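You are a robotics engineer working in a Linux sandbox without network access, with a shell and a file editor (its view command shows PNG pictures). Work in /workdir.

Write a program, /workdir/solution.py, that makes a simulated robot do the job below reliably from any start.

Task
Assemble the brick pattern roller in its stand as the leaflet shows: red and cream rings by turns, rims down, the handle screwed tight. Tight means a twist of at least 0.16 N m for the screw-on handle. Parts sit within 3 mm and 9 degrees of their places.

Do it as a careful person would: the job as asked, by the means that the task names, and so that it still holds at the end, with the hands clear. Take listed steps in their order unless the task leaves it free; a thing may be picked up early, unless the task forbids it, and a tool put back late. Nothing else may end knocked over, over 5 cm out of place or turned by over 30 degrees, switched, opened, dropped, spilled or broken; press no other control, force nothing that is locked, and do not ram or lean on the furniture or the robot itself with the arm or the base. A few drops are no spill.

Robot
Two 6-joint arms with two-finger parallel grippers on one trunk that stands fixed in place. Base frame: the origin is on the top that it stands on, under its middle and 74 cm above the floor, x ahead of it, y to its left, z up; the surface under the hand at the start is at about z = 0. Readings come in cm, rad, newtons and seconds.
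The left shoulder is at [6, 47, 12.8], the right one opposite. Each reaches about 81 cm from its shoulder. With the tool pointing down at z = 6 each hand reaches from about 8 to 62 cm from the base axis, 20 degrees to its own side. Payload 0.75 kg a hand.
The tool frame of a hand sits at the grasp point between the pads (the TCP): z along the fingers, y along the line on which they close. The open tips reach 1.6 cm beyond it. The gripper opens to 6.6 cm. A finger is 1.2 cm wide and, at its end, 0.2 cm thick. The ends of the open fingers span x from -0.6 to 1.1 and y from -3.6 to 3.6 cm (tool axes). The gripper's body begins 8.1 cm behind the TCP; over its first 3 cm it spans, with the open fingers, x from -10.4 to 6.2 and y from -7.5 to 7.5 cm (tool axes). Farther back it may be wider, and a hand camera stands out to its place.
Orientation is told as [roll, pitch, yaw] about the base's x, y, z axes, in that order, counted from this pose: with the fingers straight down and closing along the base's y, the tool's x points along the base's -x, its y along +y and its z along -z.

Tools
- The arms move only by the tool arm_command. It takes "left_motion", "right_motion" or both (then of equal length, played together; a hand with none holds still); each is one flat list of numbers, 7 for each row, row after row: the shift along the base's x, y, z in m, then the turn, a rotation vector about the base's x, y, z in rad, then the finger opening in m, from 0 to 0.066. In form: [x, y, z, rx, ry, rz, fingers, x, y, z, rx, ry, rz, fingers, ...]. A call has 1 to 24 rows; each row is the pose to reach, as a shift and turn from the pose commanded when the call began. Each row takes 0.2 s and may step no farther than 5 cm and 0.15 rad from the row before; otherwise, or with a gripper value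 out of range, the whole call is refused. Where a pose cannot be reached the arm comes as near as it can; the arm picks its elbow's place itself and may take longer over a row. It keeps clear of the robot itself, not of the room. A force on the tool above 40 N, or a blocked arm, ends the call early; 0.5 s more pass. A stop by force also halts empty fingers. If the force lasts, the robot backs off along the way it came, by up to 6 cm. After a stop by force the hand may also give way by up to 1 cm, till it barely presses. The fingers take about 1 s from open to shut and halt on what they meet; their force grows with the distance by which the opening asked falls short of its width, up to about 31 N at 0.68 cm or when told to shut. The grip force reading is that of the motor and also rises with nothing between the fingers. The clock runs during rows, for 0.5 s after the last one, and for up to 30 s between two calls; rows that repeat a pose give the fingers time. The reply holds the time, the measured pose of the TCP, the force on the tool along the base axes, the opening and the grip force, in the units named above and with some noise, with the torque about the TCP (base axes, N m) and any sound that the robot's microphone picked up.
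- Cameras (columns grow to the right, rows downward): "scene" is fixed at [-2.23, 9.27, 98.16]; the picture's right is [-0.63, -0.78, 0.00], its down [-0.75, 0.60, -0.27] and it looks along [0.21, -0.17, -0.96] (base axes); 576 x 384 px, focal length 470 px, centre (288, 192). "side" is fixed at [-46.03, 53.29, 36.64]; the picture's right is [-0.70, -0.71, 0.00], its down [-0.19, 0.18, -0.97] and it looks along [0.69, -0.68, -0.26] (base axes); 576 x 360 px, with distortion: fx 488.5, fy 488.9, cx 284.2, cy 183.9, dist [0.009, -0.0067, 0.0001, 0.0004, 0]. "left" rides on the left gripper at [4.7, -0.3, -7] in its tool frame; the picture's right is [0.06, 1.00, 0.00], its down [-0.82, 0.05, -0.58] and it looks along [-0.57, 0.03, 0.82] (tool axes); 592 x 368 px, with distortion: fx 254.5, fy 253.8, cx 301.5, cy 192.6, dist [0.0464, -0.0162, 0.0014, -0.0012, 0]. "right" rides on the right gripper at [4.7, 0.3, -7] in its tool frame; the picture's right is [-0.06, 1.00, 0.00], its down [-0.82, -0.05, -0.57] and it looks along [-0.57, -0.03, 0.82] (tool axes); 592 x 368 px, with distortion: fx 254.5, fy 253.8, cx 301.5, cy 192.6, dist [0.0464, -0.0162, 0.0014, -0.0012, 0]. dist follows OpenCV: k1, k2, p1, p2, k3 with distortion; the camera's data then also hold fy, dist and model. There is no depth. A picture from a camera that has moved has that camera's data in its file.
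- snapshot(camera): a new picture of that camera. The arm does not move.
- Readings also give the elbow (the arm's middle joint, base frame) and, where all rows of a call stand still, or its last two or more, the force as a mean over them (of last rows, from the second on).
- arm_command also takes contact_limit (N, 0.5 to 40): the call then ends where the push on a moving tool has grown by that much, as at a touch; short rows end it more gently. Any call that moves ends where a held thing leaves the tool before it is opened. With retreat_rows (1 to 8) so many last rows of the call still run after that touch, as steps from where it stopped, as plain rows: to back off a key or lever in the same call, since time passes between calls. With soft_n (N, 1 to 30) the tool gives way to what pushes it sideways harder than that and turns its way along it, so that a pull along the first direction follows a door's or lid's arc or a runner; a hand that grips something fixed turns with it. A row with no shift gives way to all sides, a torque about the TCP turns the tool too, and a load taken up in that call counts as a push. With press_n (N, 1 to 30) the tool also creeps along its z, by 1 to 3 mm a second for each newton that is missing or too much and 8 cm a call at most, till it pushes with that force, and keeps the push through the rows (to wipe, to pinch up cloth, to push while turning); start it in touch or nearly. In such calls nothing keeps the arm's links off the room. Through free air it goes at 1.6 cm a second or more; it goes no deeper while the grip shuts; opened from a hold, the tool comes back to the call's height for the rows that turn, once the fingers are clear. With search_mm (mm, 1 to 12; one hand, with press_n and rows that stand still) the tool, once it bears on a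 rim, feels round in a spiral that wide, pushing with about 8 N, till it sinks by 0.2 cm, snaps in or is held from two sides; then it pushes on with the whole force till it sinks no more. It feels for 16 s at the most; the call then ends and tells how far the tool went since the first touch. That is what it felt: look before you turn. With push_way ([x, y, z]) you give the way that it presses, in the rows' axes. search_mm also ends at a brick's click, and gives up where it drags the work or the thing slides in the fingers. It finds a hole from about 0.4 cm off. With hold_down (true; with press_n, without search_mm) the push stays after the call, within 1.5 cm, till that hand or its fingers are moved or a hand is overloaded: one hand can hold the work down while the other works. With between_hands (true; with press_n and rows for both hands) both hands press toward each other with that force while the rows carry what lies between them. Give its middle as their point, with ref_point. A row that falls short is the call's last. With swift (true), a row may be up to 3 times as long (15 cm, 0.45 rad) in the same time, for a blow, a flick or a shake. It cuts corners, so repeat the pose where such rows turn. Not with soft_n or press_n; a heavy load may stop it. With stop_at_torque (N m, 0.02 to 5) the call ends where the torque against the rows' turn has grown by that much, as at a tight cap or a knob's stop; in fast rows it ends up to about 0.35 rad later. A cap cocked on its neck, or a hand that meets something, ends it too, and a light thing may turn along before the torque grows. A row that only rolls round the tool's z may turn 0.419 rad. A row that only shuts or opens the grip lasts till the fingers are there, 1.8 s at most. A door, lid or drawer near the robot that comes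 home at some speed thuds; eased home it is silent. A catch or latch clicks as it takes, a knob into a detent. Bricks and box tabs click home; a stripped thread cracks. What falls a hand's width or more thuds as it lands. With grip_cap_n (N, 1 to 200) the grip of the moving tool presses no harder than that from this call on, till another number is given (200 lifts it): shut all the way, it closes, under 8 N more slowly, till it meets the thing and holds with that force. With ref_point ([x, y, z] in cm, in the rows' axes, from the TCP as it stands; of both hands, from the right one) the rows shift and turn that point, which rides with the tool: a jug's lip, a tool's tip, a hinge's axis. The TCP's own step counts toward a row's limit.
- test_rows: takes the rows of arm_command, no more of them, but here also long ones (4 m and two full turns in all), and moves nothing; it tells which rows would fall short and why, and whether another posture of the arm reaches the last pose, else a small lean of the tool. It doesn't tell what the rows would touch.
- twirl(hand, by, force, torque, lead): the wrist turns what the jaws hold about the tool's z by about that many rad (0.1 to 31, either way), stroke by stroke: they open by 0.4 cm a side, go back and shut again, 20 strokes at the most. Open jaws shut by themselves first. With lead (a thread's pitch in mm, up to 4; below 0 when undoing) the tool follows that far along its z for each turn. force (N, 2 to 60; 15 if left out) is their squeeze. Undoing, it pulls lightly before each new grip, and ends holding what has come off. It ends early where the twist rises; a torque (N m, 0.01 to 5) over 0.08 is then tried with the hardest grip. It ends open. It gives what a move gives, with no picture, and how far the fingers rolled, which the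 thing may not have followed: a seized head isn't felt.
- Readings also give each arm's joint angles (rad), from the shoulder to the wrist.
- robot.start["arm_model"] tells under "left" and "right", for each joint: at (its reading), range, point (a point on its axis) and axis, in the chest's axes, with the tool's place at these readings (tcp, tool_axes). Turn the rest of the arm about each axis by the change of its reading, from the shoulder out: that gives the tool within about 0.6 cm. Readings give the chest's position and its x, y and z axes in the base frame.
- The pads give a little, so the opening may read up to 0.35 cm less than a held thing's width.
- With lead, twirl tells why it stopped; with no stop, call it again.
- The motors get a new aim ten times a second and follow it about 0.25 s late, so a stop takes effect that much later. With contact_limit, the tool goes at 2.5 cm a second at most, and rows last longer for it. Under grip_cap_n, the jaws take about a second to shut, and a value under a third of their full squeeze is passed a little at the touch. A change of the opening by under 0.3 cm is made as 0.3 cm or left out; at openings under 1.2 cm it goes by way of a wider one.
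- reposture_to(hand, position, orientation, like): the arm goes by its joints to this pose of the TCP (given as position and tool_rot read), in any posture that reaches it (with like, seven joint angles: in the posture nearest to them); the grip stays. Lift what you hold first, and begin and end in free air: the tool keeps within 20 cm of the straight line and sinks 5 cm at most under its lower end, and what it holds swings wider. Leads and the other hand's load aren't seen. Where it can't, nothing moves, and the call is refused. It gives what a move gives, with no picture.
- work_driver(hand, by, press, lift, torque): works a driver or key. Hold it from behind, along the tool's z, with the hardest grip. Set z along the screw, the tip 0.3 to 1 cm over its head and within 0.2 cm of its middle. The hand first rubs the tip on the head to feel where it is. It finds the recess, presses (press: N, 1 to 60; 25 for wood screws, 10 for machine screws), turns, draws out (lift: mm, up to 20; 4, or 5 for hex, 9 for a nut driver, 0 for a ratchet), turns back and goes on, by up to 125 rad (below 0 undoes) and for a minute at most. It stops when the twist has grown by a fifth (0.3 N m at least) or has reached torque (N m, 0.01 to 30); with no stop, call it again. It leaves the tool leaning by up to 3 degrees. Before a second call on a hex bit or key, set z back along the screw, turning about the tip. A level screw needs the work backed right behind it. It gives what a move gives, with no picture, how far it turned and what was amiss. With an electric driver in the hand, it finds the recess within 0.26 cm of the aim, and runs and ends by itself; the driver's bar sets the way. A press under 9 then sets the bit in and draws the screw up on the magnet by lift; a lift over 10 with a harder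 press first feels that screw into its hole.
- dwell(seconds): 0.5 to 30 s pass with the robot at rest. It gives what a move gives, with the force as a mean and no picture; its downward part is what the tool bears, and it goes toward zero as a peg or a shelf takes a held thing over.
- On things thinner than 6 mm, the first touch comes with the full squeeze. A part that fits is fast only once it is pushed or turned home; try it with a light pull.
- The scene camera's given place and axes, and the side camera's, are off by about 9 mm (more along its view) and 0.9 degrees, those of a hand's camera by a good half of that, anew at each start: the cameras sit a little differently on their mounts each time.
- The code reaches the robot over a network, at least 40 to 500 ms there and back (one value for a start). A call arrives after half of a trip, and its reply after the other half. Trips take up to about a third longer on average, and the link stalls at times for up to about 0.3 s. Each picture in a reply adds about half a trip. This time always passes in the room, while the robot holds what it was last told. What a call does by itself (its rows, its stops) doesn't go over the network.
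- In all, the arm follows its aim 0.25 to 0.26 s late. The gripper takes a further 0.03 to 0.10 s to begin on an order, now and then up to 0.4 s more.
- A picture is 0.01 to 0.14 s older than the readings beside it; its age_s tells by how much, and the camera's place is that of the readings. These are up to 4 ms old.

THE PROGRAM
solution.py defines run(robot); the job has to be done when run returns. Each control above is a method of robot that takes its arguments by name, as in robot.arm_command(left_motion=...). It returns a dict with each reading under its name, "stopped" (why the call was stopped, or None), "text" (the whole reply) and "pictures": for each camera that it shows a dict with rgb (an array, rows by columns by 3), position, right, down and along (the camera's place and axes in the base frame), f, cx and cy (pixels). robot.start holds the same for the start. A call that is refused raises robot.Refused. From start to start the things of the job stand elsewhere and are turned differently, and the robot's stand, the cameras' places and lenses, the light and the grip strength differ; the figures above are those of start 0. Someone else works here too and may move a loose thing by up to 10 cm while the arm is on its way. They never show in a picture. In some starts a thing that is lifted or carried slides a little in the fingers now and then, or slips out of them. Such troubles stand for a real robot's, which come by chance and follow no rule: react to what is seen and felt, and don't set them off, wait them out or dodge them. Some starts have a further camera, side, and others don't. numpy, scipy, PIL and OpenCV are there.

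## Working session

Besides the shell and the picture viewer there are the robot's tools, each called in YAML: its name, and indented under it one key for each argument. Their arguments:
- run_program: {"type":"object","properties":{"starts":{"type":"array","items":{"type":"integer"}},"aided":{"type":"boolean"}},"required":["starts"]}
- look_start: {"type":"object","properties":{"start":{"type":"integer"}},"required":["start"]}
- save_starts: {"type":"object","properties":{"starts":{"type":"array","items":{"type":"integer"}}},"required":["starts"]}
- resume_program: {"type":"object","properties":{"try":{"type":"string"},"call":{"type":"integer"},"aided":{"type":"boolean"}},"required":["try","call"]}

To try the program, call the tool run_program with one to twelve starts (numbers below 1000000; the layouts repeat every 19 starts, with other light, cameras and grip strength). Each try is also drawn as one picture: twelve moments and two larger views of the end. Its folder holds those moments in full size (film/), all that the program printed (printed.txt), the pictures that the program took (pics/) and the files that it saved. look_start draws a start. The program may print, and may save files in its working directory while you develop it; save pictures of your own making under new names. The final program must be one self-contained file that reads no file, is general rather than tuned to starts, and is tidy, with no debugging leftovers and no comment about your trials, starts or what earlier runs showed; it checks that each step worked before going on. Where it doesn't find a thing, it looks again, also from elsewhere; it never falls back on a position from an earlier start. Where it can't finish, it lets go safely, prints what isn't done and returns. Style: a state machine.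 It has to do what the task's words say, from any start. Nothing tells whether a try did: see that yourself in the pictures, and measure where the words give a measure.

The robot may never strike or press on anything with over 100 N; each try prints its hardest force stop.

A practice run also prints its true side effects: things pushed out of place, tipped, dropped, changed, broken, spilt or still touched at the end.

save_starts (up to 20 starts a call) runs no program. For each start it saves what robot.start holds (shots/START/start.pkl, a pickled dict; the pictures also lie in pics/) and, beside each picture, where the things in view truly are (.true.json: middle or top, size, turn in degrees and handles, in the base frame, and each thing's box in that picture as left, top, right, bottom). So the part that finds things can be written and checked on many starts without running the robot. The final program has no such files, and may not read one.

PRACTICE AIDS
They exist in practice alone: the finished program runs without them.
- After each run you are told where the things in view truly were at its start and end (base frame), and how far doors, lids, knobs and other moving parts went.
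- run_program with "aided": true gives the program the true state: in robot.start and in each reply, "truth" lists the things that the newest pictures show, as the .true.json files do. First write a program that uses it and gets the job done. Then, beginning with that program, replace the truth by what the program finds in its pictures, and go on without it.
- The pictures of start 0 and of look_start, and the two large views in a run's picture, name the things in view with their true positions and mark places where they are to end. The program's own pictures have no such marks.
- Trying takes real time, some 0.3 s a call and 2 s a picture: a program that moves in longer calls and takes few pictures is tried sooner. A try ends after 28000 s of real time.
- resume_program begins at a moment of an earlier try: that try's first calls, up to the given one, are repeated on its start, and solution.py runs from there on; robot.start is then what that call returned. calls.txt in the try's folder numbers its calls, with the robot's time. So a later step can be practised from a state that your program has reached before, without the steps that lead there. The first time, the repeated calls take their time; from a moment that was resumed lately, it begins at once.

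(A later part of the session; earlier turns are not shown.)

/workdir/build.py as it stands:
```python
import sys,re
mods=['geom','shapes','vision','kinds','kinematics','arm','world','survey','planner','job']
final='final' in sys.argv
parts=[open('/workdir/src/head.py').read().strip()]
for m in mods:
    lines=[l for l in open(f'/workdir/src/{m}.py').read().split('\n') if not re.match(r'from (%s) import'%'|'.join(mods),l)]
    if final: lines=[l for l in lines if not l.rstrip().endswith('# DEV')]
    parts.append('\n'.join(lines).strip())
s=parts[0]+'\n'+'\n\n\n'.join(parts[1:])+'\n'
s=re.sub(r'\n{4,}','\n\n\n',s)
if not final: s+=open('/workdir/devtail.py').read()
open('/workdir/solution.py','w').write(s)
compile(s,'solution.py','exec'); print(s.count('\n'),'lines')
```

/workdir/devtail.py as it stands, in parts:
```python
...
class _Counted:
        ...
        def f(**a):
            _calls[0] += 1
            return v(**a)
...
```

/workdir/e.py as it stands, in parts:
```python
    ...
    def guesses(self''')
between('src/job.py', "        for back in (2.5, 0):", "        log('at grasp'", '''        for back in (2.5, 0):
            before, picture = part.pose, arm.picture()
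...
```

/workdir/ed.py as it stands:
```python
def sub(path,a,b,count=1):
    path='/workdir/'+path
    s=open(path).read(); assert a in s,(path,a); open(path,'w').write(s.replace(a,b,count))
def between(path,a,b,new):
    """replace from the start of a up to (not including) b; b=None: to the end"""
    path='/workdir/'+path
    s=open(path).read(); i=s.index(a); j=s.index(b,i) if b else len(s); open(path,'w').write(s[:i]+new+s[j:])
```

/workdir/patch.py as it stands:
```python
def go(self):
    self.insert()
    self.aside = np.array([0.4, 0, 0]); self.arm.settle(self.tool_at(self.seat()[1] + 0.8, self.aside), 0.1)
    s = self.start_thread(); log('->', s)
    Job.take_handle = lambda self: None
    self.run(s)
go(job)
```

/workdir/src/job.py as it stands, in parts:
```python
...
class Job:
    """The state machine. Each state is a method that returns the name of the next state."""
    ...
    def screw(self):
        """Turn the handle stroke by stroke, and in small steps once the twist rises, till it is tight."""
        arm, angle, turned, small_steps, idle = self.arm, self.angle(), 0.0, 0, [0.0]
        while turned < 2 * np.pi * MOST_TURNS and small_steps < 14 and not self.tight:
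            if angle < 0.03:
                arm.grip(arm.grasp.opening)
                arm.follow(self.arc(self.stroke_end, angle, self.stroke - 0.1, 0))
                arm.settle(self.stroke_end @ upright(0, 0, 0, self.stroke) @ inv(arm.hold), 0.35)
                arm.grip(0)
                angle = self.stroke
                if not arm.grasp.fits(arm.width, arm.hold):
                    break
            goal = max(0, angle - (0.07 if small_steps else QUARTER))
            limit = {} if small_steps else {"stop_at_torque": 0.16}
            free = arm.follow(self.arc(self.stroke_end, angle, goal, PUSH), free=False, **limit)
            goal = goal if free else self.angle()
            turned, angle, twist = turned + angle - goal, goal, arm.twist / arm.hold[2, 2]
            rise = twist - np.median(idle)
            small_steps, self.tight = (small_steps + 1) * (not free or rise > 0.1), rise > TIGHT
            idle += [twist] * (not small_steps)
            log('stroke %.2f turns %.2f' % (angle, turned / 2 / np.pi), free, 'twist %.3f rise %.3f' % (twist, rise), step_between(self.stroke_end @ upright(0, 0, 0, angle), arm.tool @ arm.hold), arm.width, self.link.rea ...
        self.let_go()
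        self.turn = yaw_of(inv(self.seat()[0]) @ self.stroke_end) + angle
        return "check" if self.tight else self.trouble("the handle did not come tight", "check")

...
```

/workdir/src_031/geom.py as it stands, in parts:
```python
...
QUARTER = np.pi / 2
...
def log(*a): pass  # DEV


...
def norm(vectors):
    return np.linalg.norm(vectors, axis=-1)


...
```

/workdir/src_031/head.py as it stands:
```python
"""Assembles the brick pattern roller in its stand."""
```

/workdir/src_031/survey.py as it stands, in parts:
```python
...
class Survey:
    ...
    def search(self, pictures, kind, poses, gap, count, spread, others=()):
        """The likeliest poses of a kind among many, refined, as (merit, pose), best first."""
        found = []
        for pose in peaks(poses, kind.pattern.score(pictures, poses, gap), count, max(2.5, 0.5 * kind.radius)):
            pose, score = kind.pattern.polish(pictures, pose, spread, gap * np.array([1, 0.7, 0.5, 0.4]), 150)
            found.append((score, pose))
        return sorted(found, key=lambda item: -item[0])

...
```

```bash
cd /workdir && python - <<'E'
from ed import *
J='src/job.py'
sub(J, 'small_steps < 14', 'small_steps < 20')
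sub(J, '(0.07 if small_steps else QUARTER)', '(0.05 if small_steps else QUARTER)')
E
cat > ih.py <<'E'
"""slides in the fingers: python ih.py 030 031"""
import sys, glob, re, numpy as np
np.set_printoptions(precision=2, suppress=True, linewidth=200)
for n in sys.argv[1:]:
    for d in sorted(glob.glob('/workdir/runs/%s_*' % n)):
        out = []
        for l in open(d + '/log.txt'):
            m = re.search(r'STATE (\w+) call \d+ done (\d+)', l)
            if m: state, done = m.groups()
            m = re.match(r'(\d+) in hand (\S+) \[(.*?)\]', l)
            if m and state != 'pick':
                v = np.array(m.group(3).split(), float)
                if np.linalg.norm(v[:3]) > (0.3 if done in '09' else 0.17) or np.linalg.norm(v[3:5]) > 0.05: out.append((m.group(1), done, round(float(np.linalg.norm(v[:3])), 2), round(float(np.linalg.norm(v[3:5])), 2)))
            if 'slipped' in l or 'thud' in l: out.append(l.strip()[:50])
        if out: print(d.split('/')[-1], out[:7])
E
python ih.py 028 029 030 031; grep -h TROUBLE runs/0{28,29,30,31}*/log.txt | cut -d' ' -f3- | sort | uniq -c | sort -rn
```

```text
029_start1 [('806', '9', 0.07, 0.05)]
029_start3 [('595', '9', 0.1, 0.06)]
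029_start4 [('636', '9', 0.21, 0.05)]
030_start10 [('443', '3', 0.23, 0.03), ('726', '9', 0.05, 0.05)]
030_start6 [('342', '5', 0.23, 0.04)]
030_start7 [('611', '9', 0.08, 0.05)]
031_start12 [('175', '0', 0.37, 0.02), ('276', '0', 0.51, 0.04), ('426', '0', 0.4, 0.04)]
031_start13 [('486', '6', 0.65, 0.02), ('620', '9', 0.08, 0.06)]
031_start14 [('620', '9', 0.09, 0.07)]
031_start15 [('470', '6', 0.78, 0.02), ('536', '7', 0.64, 0.01), ('543', '7', 0.21, 0.02)]
031_start16 [('245', '1', 0.29, 0.03), ('707', '9', 0.47, 0.06)]
031_start17 ['544   TEXT arm_command heard: thud']
031_start18 [('217', '1', 0.39, 0.02), ('467', '5', 0.39, 0.04), ('588', '7', 0.23, 0.02)]
     18 the way to the stand is blocked -> find_stand
     10 no handle is within sight and reach -> look_round
      9 the fingers missed the axle -> look_round
      8 the axle did not go on -> carry
      6 the red ring is not as it was seen -> look_round
      4 the axle lay awkwardly -> set_down
      3 the fingers missed the cream ring -> look_round
      2 the fingers did not get round the red ring -> choose
      1 the red ring is stuck on its way -> pick
      1 the handle is not to be seen on the work -> look_round
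      1 the handle did not come tight -> check
      1 the fingers missed the handle -> look_round
      1 the fingers did not get round the end disc -> choose
      1 the end disc is not as it was seen -> look_round
      1 the cream ring is stuck on its way -> pick
      1 the cream ring is not as it was seen -> look_round
      1 the cream ring is not as it was seen -> choose
      1 the cream ring did not go on -> carry
      1 the axle is stuck on its way -> pick
      1 the axle is not as it was seen -> look_round
      1 the axle is not as it was seen -> choose
```

```bash
cd /workdir && rm -f patch.py resume.txt && python build.py
```

```text
1947 lines
```

run_program:
  starts: [12,1019,1024,1023,1011,1008,1015,1018,1020,1022,1012,1013]
  aided: true

```text
start 12: the program ran to its end; ended at 1582 s after 851 calls; force stops 0; side effects: none; picture: runs/036_start12/film.png
truly, at the start (base frame, cm): roller stand middle [23.0, -9.5, 2.5], turned -80.0 degrees; roller axle middle [43.8, -29.1, 5.5], turned 177.0 degrees; end disc middle [16.5, -24.0, 1.3], turned -90.0 degrees; red pattern ring middle [16.0, 16.0, 1.4], turned -90.0 degrees; cream pattern ring middle [24.5, 7.0, 1.4], turned -90.0 degrees; red pattern ring middle [15.0, 9.1, 1.4], turned 134.0 degrees; cream pattern ring middle [32.4, 18.0, 1.4], turned -59.0 degrees; red pattern ring middle [24.5, 16.0, 1.4], turned -90.0 degrees; cream pattern ring middle [35.6, 9.1, 1.4], turned 66.0 degrees; end disc middle [30.5, -24.0, 1.3], turned -90.0 degrees; screw-on handle middle [16.5, -33.0, 3.6], turned -90.0 degrees; ring parts board middle [24.5, 11.5, 0.4], turned -90.0 degrees; roller leaflet middle [52.4, -7.9, 13.3], turned -86.0 degrees; axle parts board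 middle [24.5, -28.5, 1.9], turned -90.0 degrees; grey trial tile middle [56.0, -46.5, 0.4], turned -99.0 degrees
truly, at the end (base frame, cm): roller stand middle [23.0, -9.5, 2.5], turned -80.0 degrees; roller axle middle [23.0, -9.5, 9.1], turned -82.0 degrees; end disc middle [23.0, -9.5, 15.1], turned -175.0 degrees; red pattern ring middle [23.0, -9.5, 13.0], turned 6.0 degrees; cream pattern ring middle [23.0, -9.5, 14.1], turned -174.0 degrees; red pattern ring middle [23.0, -9.5, 10.8], turned -173.0 degrees; cream pattern ring middle [23.0, -9.5, 9.7], turned 7.0 degrees; red pattern ring middle [23.0, -9.5, 8.6], turned -82.0 degrees; cream pattern ring middle [23.0, -9.5, 11.9], turned 96.0 degrees; end disc middle [23.0, -9.6, 7.6], turned 98.0 degrees; screw-on handle middle [23.0, -9.5, 18.3], turned 74.0 degrees; axle parts board middle [24.6, -28.4, 1.9], turned -90.0 degrees; ring parts board middle [24.5, 11.6, 0.4], turned -90.0 degrees; grey trial tile middle [56.0, -46.5, 0.4], turned -99.0 degrees
The roller is assembled, and its handle is tight.

start 1019: the program ran to its end; ended at 954 s after 507 calls; force stops 0; side effects: none; picture: runs/036_start1019/film.png
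truly, at the start (base frame, cm): roller stand middle [23.0, -9.5, 2.5], turned -80.0 degrees; roller axle middle [43.8, -29.1, 5.5], turned 177.0 degrees; end disc middle [16.5, -24.0, 1.3], turned -90.0 degrees; red pattern ring middle [16.0, 16.0, 1.4], turned -90.0 degrees; cream pattern ring middle [24.5, 7.0, 1.4], turned -90.0 degrees; red pattern ring middle [15.0, 9.1, 1.4], turned 134.0 degrees; cream pattern ring middle [32.4, 18.0, 1.4], turned -59.0 degrees; red pattern ring middle [24.5, 16.0, 1.4], turned -90.0 degrees; cream pattern ring middle [35.6, 9.1, 1.4], turned 66.0 degrees; end disc middle [30.5, -24.0, 1.3], turned -90.0 degrees; screw-on handle middle [16.5, -33.0, 3.6], turned -90.0 degrees; ring parts board middle [24.5, 11.5, 0.4], turned -90.0 degrees; axle parts board middle [24.5, -28.5, 1.9], turned -90.0 degrees; roller leaflet middle [52.4, -7.9, 13.3], turned -86.0 degrees
truly, at the end (base frame, cm): roller stand middle [23.0, -9.5, 2.5], turned -80.0 degrees; roller axle middle [23.0, -9.5, 9.1], turned -82.0 degrees; end disc middle [23.0, -9.5, 15.1], turned -174.0 degrees; red pattern ring middle [23.0, -9.5, 13.0], turned 6.0 degrees; cream pattern ring middle [23.0, -9.5, 11.9], turned -173.0 degrees; red pattern ring middle [23.0, -9.5, 10.8], turned -173.0 degrees; cream pattern ring middle [23.0, -9.5, 9.7], turned 7.0 degrees; red pattern ring middle [23.0, -9.6, 8.6], turned 7.0 degrees; cream pattern ring middle [23.0, -9.5, 14.1], turned -174.0 degrees; end disc middle [23.0, -9.5, 7.6], turned 98.0 degrees; screw-on handle middle [23.0, -9.5, 18.3], turned -19.0 degrees; axle parts board middle [24.5, -28.5, 1.9], turned -90.0 degrees; sealed plaster tub middle [53.5, 51.5, 6.4], turned -75.0 degrees; ring parts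 board middle [24.5, 11.6, 0.4], turned -90.0 degrees; grey trial tile middle [56.0, -46.5, 0.4], turned -99.0 degrees
The roller is assembled, and its handle is tight.

start 1024: the program ran to its end; ended at 847 s after 496 calls; force stops 0; side effects: none; picture: runs/036_start1024/film.png
truly, at the start (base frame, cm): roller stand middle [17.4, -4.2, 2.5], turned -95.0 degrees; roller axle middle [38.6, -19.4, 6.1], turned -2.0 degrees; end disc middle [11.5, -19.0, 1.3], turned -90.0 degrees; red pattern ring middle [5.8, 22.2, 1.2], turned 100.0 degrees; cream pattern ring middle [20.9, 16.0, 1.4], turned 114.0 degrees; red pattern ring middle [10.8, 13.9, 1.4], turned 39.0 degrees; cream pattern ring middle [27.6, 25.4, 1.4], turned 99.0 degrees; red pattern ring middle [20.2, 27.1, 1.1], turned 60.0 degrees; cream pattern ring middle [28.0, 12.0, 1.4], turned -90.0 degrees; end disc middle [25.5, -19.0, 1.3], turned -90.0 degrees; screw-on handle middle [11.5, -28.0, 3.6], turned -90.0 degrees; roller leaflet middle [47.7, -9.3, 13.3], turned -91.0 degrees; ring parts board middle [19.5, 16.5, 0.4], turned -90.0 degrees; axle parts board middle [19.5, -23.5, 1.9], turned -90.0 degrees; sealed plaster tub middle [48.5, 56.5, 6.4], turned -75.0 degrees; grey trial tile middle [51.0, -41.5, 0.4], turned -99.0 degrees
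truly, at the end (base frame, cm): roller stand middle [17.4, -4.2, 2.5], turned -95.0 degrees; roller axle middle [17.4, -4.2, 9.1], turned 173.0 degrees; end disc middle [17.4, -4.2, 7.6], turned -98.0 degrees; red pattern ring middle [17.4, -4.2, 13.0], turned 170.0 degrees; cream pattern ring middle [17.4, -4.2, 14.1], turned 169.0 degrees; red pattern ring middle [17.4, -4.2, 10.8], turned 81.0 degrees; cream pattern ring middle [17.4, -4.2, 9.7], turned 81.0 degrees; red pattern ring middle [17.4, -4.2, 8.6], turned 171.0 degrees; cream pattern ring middle [17.4, -4.2, 11.9], turned -100.0 degrees; end disc middle [17.4, -4.2, 15.1], turned -101.0 degrees; screw-on handle middle [17.4, -4.2, 18.3], turned 75.0 degrees; axle parts board middle [19.5, -23.5, 1.9], turned -90.0 degrees; sealed plaster tub middle [48.5, 56.5, 6.4], turned -75.0 degrees; ring parts board middle [19.5, 16.5, 0.4], turned -90.0 degrees; grey trial tile middle [51.0, -41.5, 0.4], turned -99.0 degrees; red trial tile middle [51.0, -58.5, 0.4], turned -84.0 degrees
The roller is assembled, and its handle is tight.

start 1023: the program ran to its end; ended at 1075 s after 664 calls; force stops 0; side effects: none; picture: runs/036_start1023/film.png
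truly, at the start (base frame, cm): roller stand middle [15.6, 2.0, 2.5], turned -83.0 degrees; roller axle middle [32.9, -38.9, 1.3], turned 2.0 degrees; end disc middle [11.5, -14.0, 1.3], turned -90.0 degrees; red pattern ring middle [11.0, 26.0, 1.4], turned -90.0 degrees; cream pattern ring middle [21.2, 16.9, 1.4], turned 8.0 degrees; red pattern ring middle [9.4, 19.1, 1.4], turned -141.0 degrees; cream pattern ring middle [29.6, 26.5, 1.4], turned 24.0 degrees; red pattern ring middle [18.8, 28.5, 1.4], turned 17.0 degrees; cream pattern ring middle [31.4, 18.5, 1.4], turned 166.0 degrees; end disc middle [25.5, -14.0, 1.3], turned -90.0 degrees; screw-on handle middle [11.5, -23.0, 3.6], turned -90.0 degrees; roller leaflet middle [46.5, 6.8, 13.3], turned -93.0 degrees; axle parts board middle [19.5, -18.5, 1.9], turned -90.0 degrees; sealed plaster tub middle [48.5, 61.5, 6.4], turned -75.0 degrees; ring parts board middle [19.5, 21.5, 0.4], turned -90.0 degrees; grey trial tile middle [51.0, -36.5, 0.4], turned -99.0 degrees
truly, at the end (base frame, cm): roller stand middle [15.6, 2.0, 2.5], turned -83.0 degrees; roller axle middle [15.6, 2.0, 9.1], turned -175.0 degrees; end disc middle [15.6, 2.0, 15.1], turned -179.0 degrees; red pattern ring middle [15.6, 2.0, 13.0], turned -178.0 degrees; cream pattern ring middle [15.6, 2.0, 14.1], turned 92.0 degrees; red pattern ring middle [15.6, 2.0, 10.8], turned -177.0 degrees; cream pattern ring middle [15.6, 2.0, 11.9], turned 3.0 degrees; red pattern ring middle [15.6, 2.0, 8.6], turned 4.0 degrees; cream pattern ring middle [15.6, 2.0, 9.7], turned -177.0 degrees; end disc middle [15.6, 2.0, 7.6], turned -86.0 degrees; screw-on handle middle [15.6, 2.0, 18.3], turned -33.0 degrees; ring parts board middle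 [19.5, 21.5, 0.4], turned -90.0 degrees; axle parts board middle [19.5, -18.5, 1.9], turned -90.0 degrees; sealed plaster tub middle [48.5, 61.5, 6.4], turned -75.0 degrees; grey trial tile middle [51.0, -36.5, 0.4], turned -99.0 degrees; red trial tile middle [51.0, -53.5, 0.4], turned -84.0 degrees
The roller is assembled, and its handle is tight.

start 1011: the program ran to its end; ended at 912 s after 557 calls; force stops 0; side effects: none; picture: runs/036_start1011/film.png
truly, at the start (base frame, cm): roller stand middle [21.4, -8.2, 2.5], turned -79.0 degrees; roller axle middle [44.5, -22.2, 5.7], turned -175.0 degrees; end disc middle [38.6, -30.4, 1.0], turned -177.0 degrees; red pattern ring middle [13.9, 16.0, 1.4], turned 135.0 degrees; cream pattern ring middle [24.5, 7.0, 1.4], turned -90.0 degrees; red pattern ring middle [16.0, 7.0, 1.4], turned -90.0 degrees; cream pattern ring middle [38.1, 10.6, 1.2], turned -91.0 degrees; red pattern ring middle [24.4, 17.2, 1.4], turned -27.0 degrees; cream pattern ring middle [30.8, 8.6, 1.4], turned 82.0 degrees; end disc middle [30.5, -24.0, 1.3], turned -90.0 degrees; screw-on handle middle [16.5, -33.0, 3.6], turned -90.0 degrees; ring parts board middle [24.5, 11.5, 0.4], turned -90.0 degrees; roller leaflet middle [53.7, -5.8, 13.3], turned -89.0 degrees; axle parts board middle [24.5, -28.5, 1.9], turned -90.0 degrees; grey trial tile middle [56.0, -46.5, 0.4], turned -99.0 degrees
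truly, at the end (base frame, cm): roller stand middle [21.4, -8.2, 2.5], turned -79.0 degrees; roller axle middle [21.4, -8.2, 9.1], turned -81.0 degrees; end disc middle [21.3, -8.2, 7.7], turned -82.0 degrees; red pattern ring middle [21.3, -8.3, 8.6], turned -172.0 degrees; cream pattern ring middle [21.4, -8.2, 14.1], turned -84.0 degrees; red pattern ring middle [21.4, -8.2, 13.0], turned 6.0 degrees; cream pattern ring middle [21.3, -8.3, 9.7], turned -172.0 degrees; red pattern ring middle [21.4, -8.2, 10.8], turned 7.0 degrees; cream pattern ring middle [21.4, -8.2, 11.9], turned 97.0 degrees; end disc middle [21.4, -8.2, 15.1], turned 96.0 degrees; screw-on handle middle [21.4, -8.2, 18.3], turned 23.0 degrees; axle parts board middle [24.5, -28.5, 1.9], turned -90.0 degrees; sealed plaster tub middle [53.5, 51.5, 6.4], turned -75.0 degrees; ring parts board middle [24.4, 11.4, 0.4], turned -90.0 degrees; grey trial tile middle [56.0, -46.5, 0.4], turned -99.0 degrees
The roller is assembled, and its handle is tight.

start 1008: the program did not end by itself; ended at 65 s after 45 calls; force stops 0; side effects: none; picture: runs/036_start1008/film.png
truly, at the start (base frame, cm): roller stand middle [17.5, -2.0, 2.5], turned -97.0 degrees; roller axle middle [43.8, -21.1, 1.4], turned -73.0 degrees; end disc middle [11.5, -19.0, 1.3], turned -90.0 degrees; red pattern ring middle [11.2, 22.1, 1.4], turned -90.0 degrees; cream pattern ring middle [18.2, 14.4, 1.4], turned 76.0 degrees; red pattern ring middle [11.1, 13.1, 1.4], turned -90.0 degrees; cream pattern ring middle [31.2, 23.1, 1.4], turned -78.0 degrees; red pattern ring middle [19.7, 22.1, 1.4], turned -90.0 degrees; cream pattern ring middle [33.3, 11.1, 1.2], turned 60.0 degrees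; end disc middle [25.5, -19.0, 1.3], turned -90.0 degrees; screw-on handle middle [11.5, -28.0, 3.6], turned -90.0 degrees; roller leaflet middle [48.6, 1.3, 13.3], turned -90.0 degrees; ring parts board middle [19.7, 17.6, 0.4], turned -90.0 degrees; axle parts board middle [19.5, -23.5, 1.9], turned -90.0 degrees; grey trial tile middle [51.0, -41.5, 0.4], turned -99.0 degrees
truly, at the end (base frame, cm): roller stand middle [17.5, -2.0, 2.5], turned -97.0 degrees; roller axle middle [43.8, -21.1, 1.4], turned -73.0 degrees; end disc middle [11.5, -19.0, 1.3], turned -90.0 degrees; red pattern ring middle [11.2, 22.1, 1.4], turned -90.0 degrees; cream pattern ring middle [18.2, 14.4, 1.4], turned 76.0 degrees; red pattern ring middle [11.1, 13.1, 1.4], turned -90.0 degrees; cream pattern ring middle [31.2, 23.1, 1.4], turned -78.0 degrees; red pattern ring middle [19.7, 22.1, 1.4], turned -90.0 degrees; cream pattern ring middle [33.3, 11.1, 1.2], turned 60.0 degrees; end disc middle [25.5, -19.0, 1.3], turned -90.0 degrees; screw-on handle middle [11.5, -28.0, 3.6], turned -90.0 degrees; axle parts board middle [19.5, -23.5, 1.9], turned -90.0 degrees; sealed plaster tub middle [48.5, 56.5, 6.4], turned -75.0 degrees; ring parts board middle [19.7, 17.6, 0.4], turned -90.0 degrees; grey trial tile middle [51.0, -41.5, 0.4], turned -99.0 degrees; red trial tile middle [51.0, -58.5, 0.4], turned -84.0 degrees

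start 1015: the program ran to its end; ended at 1049 s after 626 calls; force stops 0; side effects: none; picture: runs/036_start1015/film.png
truly, at the start (base frame, cm): roller stand middle [21.6, -2.1, 2.5], turned -88.0 degrees; roller axle middle [49.3, -33.4, 1.3], turned -85.0 degrees; end disc middle [16.5, -19.0, 1.3], turned -90.0 degrees; red pattern ring middle [16.0, 21.0, 1.4], turned -90.0 degrees; cream pattern ring middle [24.5, 12.0, 1.4], turned -90.0 degrees; red pattern ring middle [17.5, 13.7, 1.4], turned 147.0 degrees; cream pattern ring middle [33.3, 18.7, 1.4], turned 56.0 degrees; red pattern ring middle [27.1, 26.9, 1.1], turned 164.0 degrees; cream pattern ring middle [33.0, 12.0, 1.4], turned -90.0 degrees; end disc middle [30.5, -19.0, 1.3], turned -90.0 degrees; screw-on handle middle [16.5, -28.0, 3.6], turned -90.0 degrees; ring parts board middle [24.5, 16.5, 0.4], turned -90.0 degrees; axle parts board middle [24.5, -23.5, 1.9], turned -90.0 degrees; roller leaflet middle [52.4, -0.6, 13.3], turned -91.0 degrees; grey trial tile middle [56.0, -41.5, 0.4], turned -99.0 degrees
truly, at the end (base frame, cm): roller stand middle [21.6, -2.1, 2.5], turned -88.0 degrees; roller axle middle [21.6, -2.1, 9.1], turned -1.0 degrees; end disc middle [21.6, -2.1, 15.1], turned -94.0 degrees; red pattern ring middle [21.6, -2.1, 13.0], turned -3.0 degrees; cream pattern ring middle [21.6, -2.1, 14.1], turned -93.0 degrees; red pattern ring middle [21.6, -2.1, 10.8], turned 178.0 degrees; cream pattern ring middle [21.6, -2.1, 11.9], turned 88.0 degrees; red pattern ring middle [21.6, -2.1, 8.6], turned -1.0 degrees; cream pattern ring middle [21.6, -2.1, 9.7], turned -92.0 degrees; end disc middle [21.6, -2.1, 7.6], turned -91.0 degrees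; screw-on handle middle [21.6, -2.1, 18.3], turned 5.0 degrees; axle parts board middle [24.5, -23.5, 1.9], turned -90.0 degrees; ring parts board middle [24.5, 16.5, 0.4], turned -90.0 degrees; sealed plaster tub middle [53.5, 56.5, 6.4], turned -75.0 degrees; grey trial tile middle [56.0, -41.5, 0.4], turned -99.0 degrees
The roller is assembled, and its handle is tight.

start 1018: the program ran to its end; ended at 836 s after 527 calls; force stops 0; side effects: none; picture: runs/036_start1018/film.png
truly, at the start (base frame, cm): roller stand middle [17.5, -3.8, 2.5], turned -76.0 degrees; roller axle middle [43.1, -32.5, 1.4], turned -98.0 degrees; end disc middle [11.5, -19.0, 1.3], turned -90.0 degrees; red pattern ring middle [10.5, 18.8, 1.4], turned 4.0 degrees; cream pattern ring middle [19.8, 12.3, 1.4], turned -92.0 degrees; red pattern ring middle [11.3, 12.5, 1.4], turned -92.0 degrees; cream pattern ring middle [27.0, 24.8, 1.4], turned 122.0 degrees; red pattern ring middle [18.8, 26.9, 1.2], turned 96.0 degrees; cream pattern ring middle [29.6, 12.2, 1.4], turned 82.0 degrees; end disc middle [25.5, -19.0, 1.3], turned -90.0 degrees; screw-on handle middle [11.5, -28.0, 3.6], turned -90.0 degrees; ring parts board middle [20.0, 16.8, 0.4], turned -92.0 degrees; roller leaflet middle [48.0, -2.9, 13.3], turned -91.0 degrees; axle parts board middle [19.5, -23.5, 1.9], turned -90.0 degrees; grey trial tile middle [51.0, -41.6, 0.4], turned -98.0 degrees
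truly, at the end (base frame, cm): roller stand middle [17.5, -3.8, 2.5], turned -76.0 degrees; roller axle middle [17.5, -3.8, 9.1], turned 12.0 degrees; end disc middle [17.5, -3.8, 15.1], turned -82.0 degrees; red pattern ring middle [17.5, -3.8, 10.8], turned 10.0 degrees; cream pattern ring middle [17.5, -3.8, 14.1], turned -81.0 degrees; red pattern ring middle [17.5, -3.8, 13.0], turned -81.0 degrees; cream pattern ring middle [17.5, -3.7, 9.7], turned 100.0 degrees; red pattern ring middle [17.5, -3.7, 8.6], turned -169.0 degrees; cream pattern ring middle [17.5, -3.8, 11.9], turned 99.0 degrees; end disc middle [17.5, -3.8, 7.6], turned -79.0 degrees; screw-on handle middle [17.5, -3.8, 18.3], turned 37.0 degrees; axle parts board middle [19.5, -23.5, 1.9], turned -90.0 degrees; sealed plaster tub middle [48.5, 56.5, 6.4], turned -75.0 degrees; ring parts board middle [20.0, 16.8, 0.4], turned -92.0 degrees; grey trial tile middle [51.0, -41.6, 0.4], turned -98.0 degrees; red trial tile middle [51.0, -58.5, 0.4], turned -84.0 degrees
The roller is assembled, and its handle is tight.

start 1020: the program ran to its end; ended at 881 s after 503 calls; force stops 0; side effects: none; picture: runs/036_start1020/film.png
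truly, at the start (base frame, cm): roller stand middle [18.2, -4.8, 2.5], turned -92.0 degrees; roller axle middle [44.1, -30.4, 1.3], turned -79.0 degrees; end disc middle [11.5, -19.0, 1.3], turned -90.0 degrees; red pattern ring middle [11.0, 21.0, 1.4], turned -90.0 degrees; cream pattern ring middle [24.2, 12.4, 1.4], turned -25.0 degrees; red pattern ring middle [11.8, 14.4, 1.4], turned 22.0 degrees; cream pattern ring middle [31.1, 22.9, 1.4], turned -55.0 degrees; red pattern ring middle [22.0, 24.9, 1.4], turned -26.0 degrees; cream pattern ring middle [33.0, 12.3, 1.2], turned 74.0 degrees; end disc middle [25.5, -19.0, 1.3], turned -90.0 degrees; screw-on handle middle [11.5, -28.0, 3.6], turned -90.0 degrees; ring parts board middle [19.5, 16.5, 0.4], turned -90.0 degrees; roller leaflet middle [48.5, -4.7, 13.3], turned -89.0 degrees; axle parts board middle [19.5, -23.5, 1.9], turned -90.0 degrees; grey trial tile middle [51.0, -41.5, 0.4], turned -99.0 degrees
truly, at the end (base frame, cm): roller stand middle [18.2, -4.8, 2.5], turned -92.0 degrees; roller axle middle [18.2, -4.8, 9.1], turned 86.0 degrees; end disc middle [18.2, -4.8, 15.1], turned -98.0 degrees; red pattern ring middle [18.2, -4.8, 13.0], turned -7.0 degrees; cream pattern ring middle [18.2, -4.8, 14.1], turned -7.0 degrees; red pattern ring middle [18.2, -4.7, 10.8], turned 84.0 degrees; cream pattern ring middle [18.2, -4.8, 11.9], turned -96.0 degrees; red pattern ring middle [18.3, -4.8, 8.6], turned -5.0 degrees; cream pattern ring middle [18.2, -4.7, 9.7], turned -96.0 degrees; end disc middle [18.2, -4.8, 7.6], turned 175.0 degrees; screw-on handle middle [18.2, -4.8, 18.3], turned 62.0 degrees; axle parts board middle [19.5, -23.5, 1.9], turned -90.0 degrees; sealed plaster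 tub middle [48.5, 56.5, 6.4], turned -75.0 degrees; grey trial tile middle [51.0, -41.5, 0.4], turned -99.0 degrees; ring parts board middle [19.5, 16.5, 0.4], turned -90.0 degrees; red trial tile middle [51.0, -58.5, 0.4], turned -84.0 degrees
The roller is assembled, and its handle is tight.

start 1022: the program ran to its end; ended at 986 s after 567 calls; force stops 0; side effects: none; picture: runs/036_start1022/film.png
truly, at the start (base frame, cm): roller stand middle [15.6, -0.6, 2.5], turned -92.0 degrees; roller axle middle [38.4, -19.7, 5.8], turned -87.0 degrees; end disc middle [10.8, -14.8, 1.3], turned -88.0 degrees; red pattern ring middle [9.4, 24.2, 1.4], turned 135.0 degrees; cream pattern ring middle [22.4, 17.9, 1.4], turned -15.0 degrees; red pattern ring middle [11.0, 17.0, 1.4], turned -90.0 degrees; cream pattern ring middle [24.7, 28.8, 1.4], turned -70.0 degrees; red pattern ring middle [17.8, 27.6, 1.4], turned 100.0 degrees; cream pattern ring middle [30.8, 21.3, 1.4], turned 103.0 degrees; end disc middle [24.7, -14.3, 1.3], turned -88.0 degrees; screw-on handle middle [11.1, -23.8, 3.6], turned -88.0 degrees; roller leaflet middle [47.4, 0.3, 13.3], turned -89.0 degrees; axle parts board middle [18.9, -19.0, 1.9], turned -88.0 degrees; ring parts board middle [19.5, 21.5, 0.4], turned -90.0 degrees; grey trial tile middle [51.0, -36.5, 0.4], turned -99.0 degrees
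truly, at the end (base frame, cm): roller stand middle [15.6, -0.6, 2.5], turned -92.0 degrees; roller axle middle [15.6, -0.6, 9.1], turned 86.0 degrees; end disc middle [15.6, -0.7, 7.6], turned -95.0 degrees; red pattern ring middle [15.6, -0.6, 13.0], turned 174.0 degrees; cream pattern ring middle [15.6, -0.6, 14.1], turned 83.0 degrees; red pattern ring middle [15.6, -0.6, 10.8], turned -96.0 degrees; cream pattern ring middle [15.6, -0.6, 9.7], turned -96.0 degrees; red pattern ring middle [15.6, -0.6, 8.6], turned 85.0 degrees; cream pattern ring middle [15.6, -0.6, 11.9], turned 175.0 degrees; end disc middle [15.6, -0.6, 15.1], turned 173.0 degrees; screw-on handle middle [15.6, -0.6, 18.3], turned -17.0 degrees; ring parts board middle [19.5, 21.5, 0.4], turned -90.0 degrees; axle parts board middle [18.9, -19.0, 1.9], turned -88.0 degrees; sealed plaster tub middle [48.5, 61.5, 6.4], turned -75.0 degrees; grey trial tile middle [51.0, -36.5, 0.4], turned -99.0 degrees; red trial tile middle [51.0, -53.5, 0.4], turned -84.0 degrees
The roller is assembled, and its handle is tight.

start 1012: the program ran to its end; ended at 836 s after 519 calls; force stops 0; side effects: none; picture: runs/036_start1012/film.png
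truly, at the start (base frame, cm): roller stand middle [22.1, -2.8, 2.5], turned -96.0 degrees; roller axle middle [43.6, -18.0, 5.8], turned 0.0 degrees; end disc middle [16.5, -19.0, 1.3], turned -90.0 degrees; red pattern ring middle [16.4, 19.3, 1.4], turned -109.0 degrees; cream pattern ring middle [24.5, 12.0, 1.4], turned -90.0 degrees; red pattern ring middle [16.0, 12.0, 1.4], turned -90.0 degrees; cream pattern ring middle [34.3, 22.8, 1.4], turned -139.0 degrees; red pattern ring middle [25.1, 26.2, 1.3], turned 141.0 degrees; cream pattern ring middle [33.0, 12.0, 1.4], turned -90.0 degrees; end disc middle [30.5, -19.0, 1.3], turned -90.0 degrees; screw-on handle middle [16.5, -28.0, 3.6], turned -90.0 degrees; ring parts board middle [24.5, 16.5, 0.4], turned -90.0 degrees; roller leaflet middle [53.5, -5.8, 13.3], turned -91.0 degrees; axle parts board middle [24.5, -23.5, 1.9], turned -90.0 degrees; grey trial tile middle [56.0, -41.5, 0.4], turned -99.0 degrees
truly, at the end (base frame, cm): roller stand middle [22.1, -2.8, 2.5], turned -96.0 degrees; roller axle middle [22.1, -2.8, 9.1], turned 172.0 degrees; end disc middle [22.1, -2.8, 15.1], turned 168.0 degrees; red pattern ring middle [22.1, -2.8, 13.0], turned -11.0 degrees; cream pattern ring middle [22.1, -2.8, 9.7], turned -99.0 degrees; red pattern ring middle [22.1, -2.8, 10.8], turned -9.0 degrees; cream pattern ring middle [22.1, -2.8, 11.9], turned -100.0 degrees; red pattern ring middle [22.1, -2.8, 8.6], turned -99.0 degrees; cream pattern ring middle [22.1, -2.8, 14.1], turned 169.0 degrees; end disc middle [22.1, -2.8, 7.6], turned -98.0 degrees; screw-on handle middle [22.1, -2.8, 18.3], turned -2.0 degrees; axle parts board middle [24.5, -23.5, 1.9], turned -90.0 degrees; sealed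 plaster tub middle [53.5, 56.5, 6.4], turned -75.0 degrees; ring parts board middle [24.5, 16.5, 0.4], turned -90.0 degrees; grey trial tile middle [56.0, -41.5, 0.4], turned -99.0 degrees
The roller is assembled, and its handle is tight.

start 1013: the program ran to its end; ended at 936 s after 564 calls; force stops 0; side effects: none; picture: runs/036_start1013/film.png
truly, at the start (base frame, cm): roller stand middle [17.4, -5.5, 2.5], turned -90.0 degrees; roller axle middle [39.0, -18.1, 6.1], turned 88.0 degrees; end disc middle [33.2, -24.9, 1.1], turned 93.0 degrees; red pattern ring middle [6.2, 21.6, 1.3], turned -157.0 degrees; cream pattern ring middle [18.2, 12.5, 1.4], turned 103.0 degrees; red pattern ring middle [8.0, 12.5, 1.4], turned 171.0 degrees; cream pattern ring middle [28.0, 21.0, 1.4], turned -90.0 degrees; red pattern ring middle [18.4, 24.7, 1.4], turned 6.0 degrees; cream pattern ring middle [30.8, 12.8, 1.4], turned 60.0 degrees; end disc middle [25.5, -19.0, 1.3], turned -90.0 degrees; screw-on handle middle [11.5, -28.0, 3.6], turned -90.0 degrees; roller leaflet middle [47.6, -3.5, 13.3], turned -90.0 degrees; axle parts board middle [19.5, -23.5, 1.9], turned -90.0 degrees; ring parts board middle [19.5, 16.5, 0.4], turned -90.0 degrees; grey trial tile middle [51.0, -41.5, 0.4], turned -99.0 degrees
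truly, at the end (base frame, cm): roller stand middle [17.4, -5.5, 2.5], turned -90.0 degrees; roller axle middle [17.4, -5.5, 9.1], turned -91.0 degrees; end disc middle [17.4, -5.5, 7.6], turned -92.0 degrees; red pattern ring middle [17.4, -5.5, 13.0], turned -94.0 degrees; cream pattern ring middle [17.4, -5.5, 14.1], turned 176.0 degrees; red pattern ring middle [17.3, -5.6, 10.8], turned 177.0 degrees; cream pattern ring middle [17.3, -5.6, 9.7], turned -93.0 degrees; red pattern ring middle [17.4, -5.5, 8.6], turned -2.0 degrees; cream pattern ring middle [17.4, -5.5, 11.9], turned 87.0 degrees; end disc middle [17.4, -5.5, 15.1], turned -95.0 degrees; screw-on handle middle [17.4, -5.5, 18.3], turned -35.0 degrees; axle parts board middle [19.5, -23.6, 1.9], turned -90.0 degrees; sealed plaster tub middle [48.5, 56.5, 6.4], turned -75.0 degrees; grey trial tile middle [51.0, -41.5, 0.4], turned -99.0 degrees; ring parts board middle [19.5, 16.5, 0.4], turned -90.0 degrees; red trial tile middle [51.0, -58.5, 0.4], turned -84.0 degrees
The roller is assembled, and its handle is tight.
```

```bash
cd /workdir && python s.py 036; python ih.py 036; python f.py 036
```

```text
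== 036_start1008 65 holder [0.48, 0.2, 0.15, 0.19]
   low: look [] hand [] check [] work [] borne []
== 036_start1011 912 real time 844 cpu 84
   387 the red ring is not as it was seen -> look_round
   896 stroke 1.40 turns 5.64 True twist 0.375 rise 0.326 [-0.003 27
   low: look [0.37, 1.03, 1.04] hand [0.66, 0.68, 0.68] check [1.06, 1.07, 1.17] work [0.0, 0.0, 0.6] borne [0.64, 0.66, 0.68]
== 036_start1012 836 real time 798 cpu 73
   816 stroke 0.52 turns 5.77 True twist 0.630 rise 0.579 [-0.249 25
   low: look [1.02, 1.06, 1.14] hand [0.59, 0.62, 0.67] check [0.77, 1.05, 1.06] work [0.0, 0.0, 0.58] borne [0.56, 0.56, 0.58]
== 036_start1013 936 real time 892 cpu 72
   922   right OOR: row 1 (row 1: the arm can't take that pose from this posture; short by 0.0 cm and 0.052 rad)
   920 stroke 0.37 turns 5.69 True twist 0.349 rise 0.318 [-0.057 26
   low: look [1.2, 1.26, 1.27] hand [0.66, 0.69, 0.69] check [0.94, 1.12, 1.17] work [0.0, 0.0, 0.6] borne [0.65, 0.66, 0.66]
== 036_start1015 1049 real time 987 cpu 110
   107 the axle lay awkwardly -> set_down
   339 the red ring is not as it was seen -> look_round
   628 no handle is within sight and reach -> look_round
   1028 stroke 0.83 turns 5.67 True twist 0.361 rise 0.319 [ 0.10 27
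   low: look [0.52, 0.95, 1.08] hand [0.64, 0.65, 0.68] check [1.08, 1.08, 1.09] work [0.0, 0.0, 0.56] borne [0.47, 0.63, 0.63]
== 036_start1018 836 real time 802 cpu 79
   105 the axle lay awkwardly -> set_down
   821 stroke 0.57 turns 5.74 True twist 0.465 rise 0.424 [-0.133 25
   low: look [0.99, 1.06, 1.13] hand [0.57, 0.58, 0.61] check [1.09, 1.15, 1.23] work [0.0, 0.0, 0.63] borne [0.56, 0.58, 0.58]
== 036_start1019 954 real time 842 cpu 72
   937 stroke 1.71 turns 5.67 True twist 0.348 rise 0.300 [ 0.017 25
   low: look [1.09, 1.12, 1.18] hand [0.68, 0.69, 0.74] check [0.8, 1.18, 1.26] work [0.0, 0.0, 0.56] borne [0.65, 0.68, 0.69]
== 036_start1020 881 real time 821 cpu 80
   113 the axle lay awkwardly -> set_down
   866 stroke 2.07 turns 5.66 True twist 0.328 rise 0.288 [ 0.041 26
   low: look [1.15, 1.19, 1.28] hand [0.67, 0.67, 0.69] check [1.09, 1.11, 1.26] work [0.0, 0.46, 0.67] borne [0.22, 0.67, 0.67]
== 036_start1022 986 real time 916 cpu 71
   971 stroke 1.47 turns 5.67 True twist 0.361 rise 0.306 [-0.007 25
   low: look [1.17, 1.2, 1.23] hand [0.61, 0.61, 0.62] check [0.88, 1.07, 1.08] work [0.0, 0.0, 0.61] borne [0.55, 0.59, 0.6]
== 036_start1023 1075 real time 966 cpu 88
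   4   right OOR: row 3 (row 3: the arm is stretched; short by 0.3 cm and 0.0 rad)
   146 the axle did not go on -> carry
   155 REFUSED reposture_to it found no way there; nothing moved {'hand': 'right', 'position': [18.778594601013932, 2.307200130385865
   155 the way to the stand is blocked -> find_stand
   200 the axle did not go on -> carry
   210 REFUSED reposture_to it found no way there; nothing moved {'hand': 'right', 'position': [18.9571595561821, 2.509763599689588, 
   210 the way to the stand is blocked -> find_stand
   270 the end disc is not as it was seen -> look_round
   1060 stroke 0.14 turns 5.66 True twist 0.330 rise 0.294 [ 0.04 27
   low: look [0.52, 1.27, 1.29] hand [0.63, 0.64, 0.64] check [1.12, 1.13, 1.19] work [0.0, 0.0, 0.0] borne [0.62, 0.63, 0.64]
== 036_start1024 847 real time 813 cpu 70
   832 stroke 1.27 turns 5.66 True twist 0.342 rise 0.305 [ 0.091 29
   low: look [1.04, 1.08, 1.22] hand [0.58, 0.61, 0.62] check [0.87, 1.05, 1.21] work [0.0, 0.27, 0.58] borne [0.39, 0.62, 0.62]
== 036_start12 1582 real time 1281 cpu 174
   604 the handle is not as it was seen -> look_round
   674 no handle is within sight and reach -> look_round
   746 no handle is within sight and reach -> look_round
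   842 the handle is not as it was seen -> look_round
   932 the handle is not as it was seen -> look_round
   1057 no handle is within sight and reach -> look_round
   1154 the handle is not as it was seen -> look_round
   1567 stroke 1.75 turns 5.68 True twist 0.341 rise 0.294 [ 0.15 25
   low: look [0.63, 0.65, 0.73] hand [0.54, 0.55, 0.57] check [1.19, 1.23, 1.25] work [0.0, 0.35, 0.47] borne [0.24, 0.52, 0.53]
036_start1011 [('631', '9', 0.14, 0.06)]
036_start1013 [('386', '5', 0.21, 0.02)]
036_start1015 [('256', '2', 0.35, 0.01)]
036_start1024 [('453', '7', 0.36, 0.05), ('495', '8', 0.02, 0.05)]
036_start12 [('408', '5', 0.47, 0.03), ('522', '7', 0.27, 0.04)]
('axle', 0) 13 lat med 0.10 90% 0.23 max 0.36 z mean 0.19 sd 0.13 | step sd [0.3  0.11 0.1  0.01 0.01 0.01] mean z 0.07
       [('start1018', '148', 0.36)]
('axle', 1) 13 lat med 0.15 90% 0.22 max 0.22 z mean 0.14 sd 0.08 | step sd [0.12 0.09 0.08 0.01 0.01 0.01] mean z 0.04
       []
('cream', 0) 33 lat med 0.09 90% 0.23 max 0.33 z mean 0.06 sd 0.07 | step sd [0.1  0.11 0.08 0.   0.   0.  ] mean z 0.02
       [('start1011', '532', 0.33)]
('cream', 1) 33 lat med 0.05 90% 0.16 max 0.25 z mean 0.05 sd 0.04 | step sd [0.04 0.04 0.06 0.   0.   0.  ] mean z -0.02
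       []
('end', 0) 22 lat med 0.07 90% 0.22 max 0.30 z mean 0.09 sd 0.06 | step sd [0.15 0.21 0.18 0.01 0.01 0.  ] mean z -0.06
       [('start1023', '679', 0.3)]
('end', 1) 22 lat med 0.09 90% 0.22 max 0.29 z mean 0.07 sd 0.06 | step sd [0.05 0.03 0.05 0.01 0.01 0.01] mean z -0.05
       [('start1023', '687', 0.29)]
('handle', 0) 11 lat med 0.21 90% 0.42 max 0.55 z mean 0.14 sd 0.06 | step sd [0.14 0.41 0.14 0.01 0.01 0.01] mean z 0.23
       [('start1011', '623', 0.42), ('start1012', '537', 0.35), ('start1015', '739', 0.55), ('start1023', '716', 0.29)]
('handle', 1) 11 lat med 0.21 90% 0.51 max 0.53 z mean 0.19 sd 0.05 | step sd [0.05 0.06 0.06 0.01 0.01 0.01] mean z 0.02
       [('start1011', '631', 0.51), ('start1012', '542', 0.28), ('start1015', '743', 0.53)]
('red', 0) 33 lat med 0.08 90% 0.22 max 0.35 z mean 0.03 sd 0.09 | step sd [0.16 0.13 0.11 0.01 0.01 0.  ] mean z 0.01
       [('start1011', '493', 0.35), ('start1019', '380', 0.34)]
('red', 1) 33 lat med 0.08 90% 0.17 max 0.27 z mean 0.06 sd 0.06 | step sd [0.07 0.05 0.06 0.01 0.   0.  ] mean z 0.01
       []
```

```bash
cd /workdir && ls runs/036_start1008; cat runs/036_start1008/printed.txt | tail -20; tail -5 runs/036_start1008/log.txt | cut -c1-200; tail -3 runs/036_start1008/calls.txt | cut -c1-200; free -m; nproc; cat /sys/fs/cgroup/memory.max /sys/fs/cgroup/memory.events /sys/fs/cgroup/memory.peak 2>/dev/null; dmesg 2>/dev/null | tail -5; df -h /workdir | tail -1
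```

```text
calls.txt
ck000.pkl
film
film.png
log.txt
pics
printed.txt
raw.pkl
solution.py
survey.pkl
65 fingers left [0.92, 0.92, 0.92, 0.92] 0.95 [-0.56  -0.112 -0.169]
65 fingers right [0.94, 0.94, 0.94, 0.94] 0.94 [ 1.002 -0.307 -0.669]
65 calibration [3, 3, 2, 2, 3, 3, 3, 3, 3, 3, 3, 2, 2, 3, 3, 3, 3, 3] [2.2 0.5 0.9 1.8 1.8 0.7 1.  3.  1.1 2.8 1.  4.4 0.9 1.1 5.5 0.8 1.8 2.8 0.9 1.9 3.1 1.4 1.5 2.5 1.2 0.9 2.2 0.8 0.4 2.1 0.9 1.1 2
65 leaflet [(2.26, ([46.752,  1.318, 13.763])), (1.43, ([46.774, 15.64 , 13.737])), (1.3, ([ 46.554, -10.176,  13.917])), (0.75, ([51.084, 31.592, 12.804]))]
65 holder [0.48, 0.2, 0.15, 0.19]
43 60.7 s arm_command
44 60.8 s snapshot
45 65.4 s arm_command
               total        used        free      shared  buff/cache   available
Mem:            3984         372        2734          13        1117        3612
Swap:              0           0           0
2
/dev/vda        252G  7.1G   75G   9% /
```

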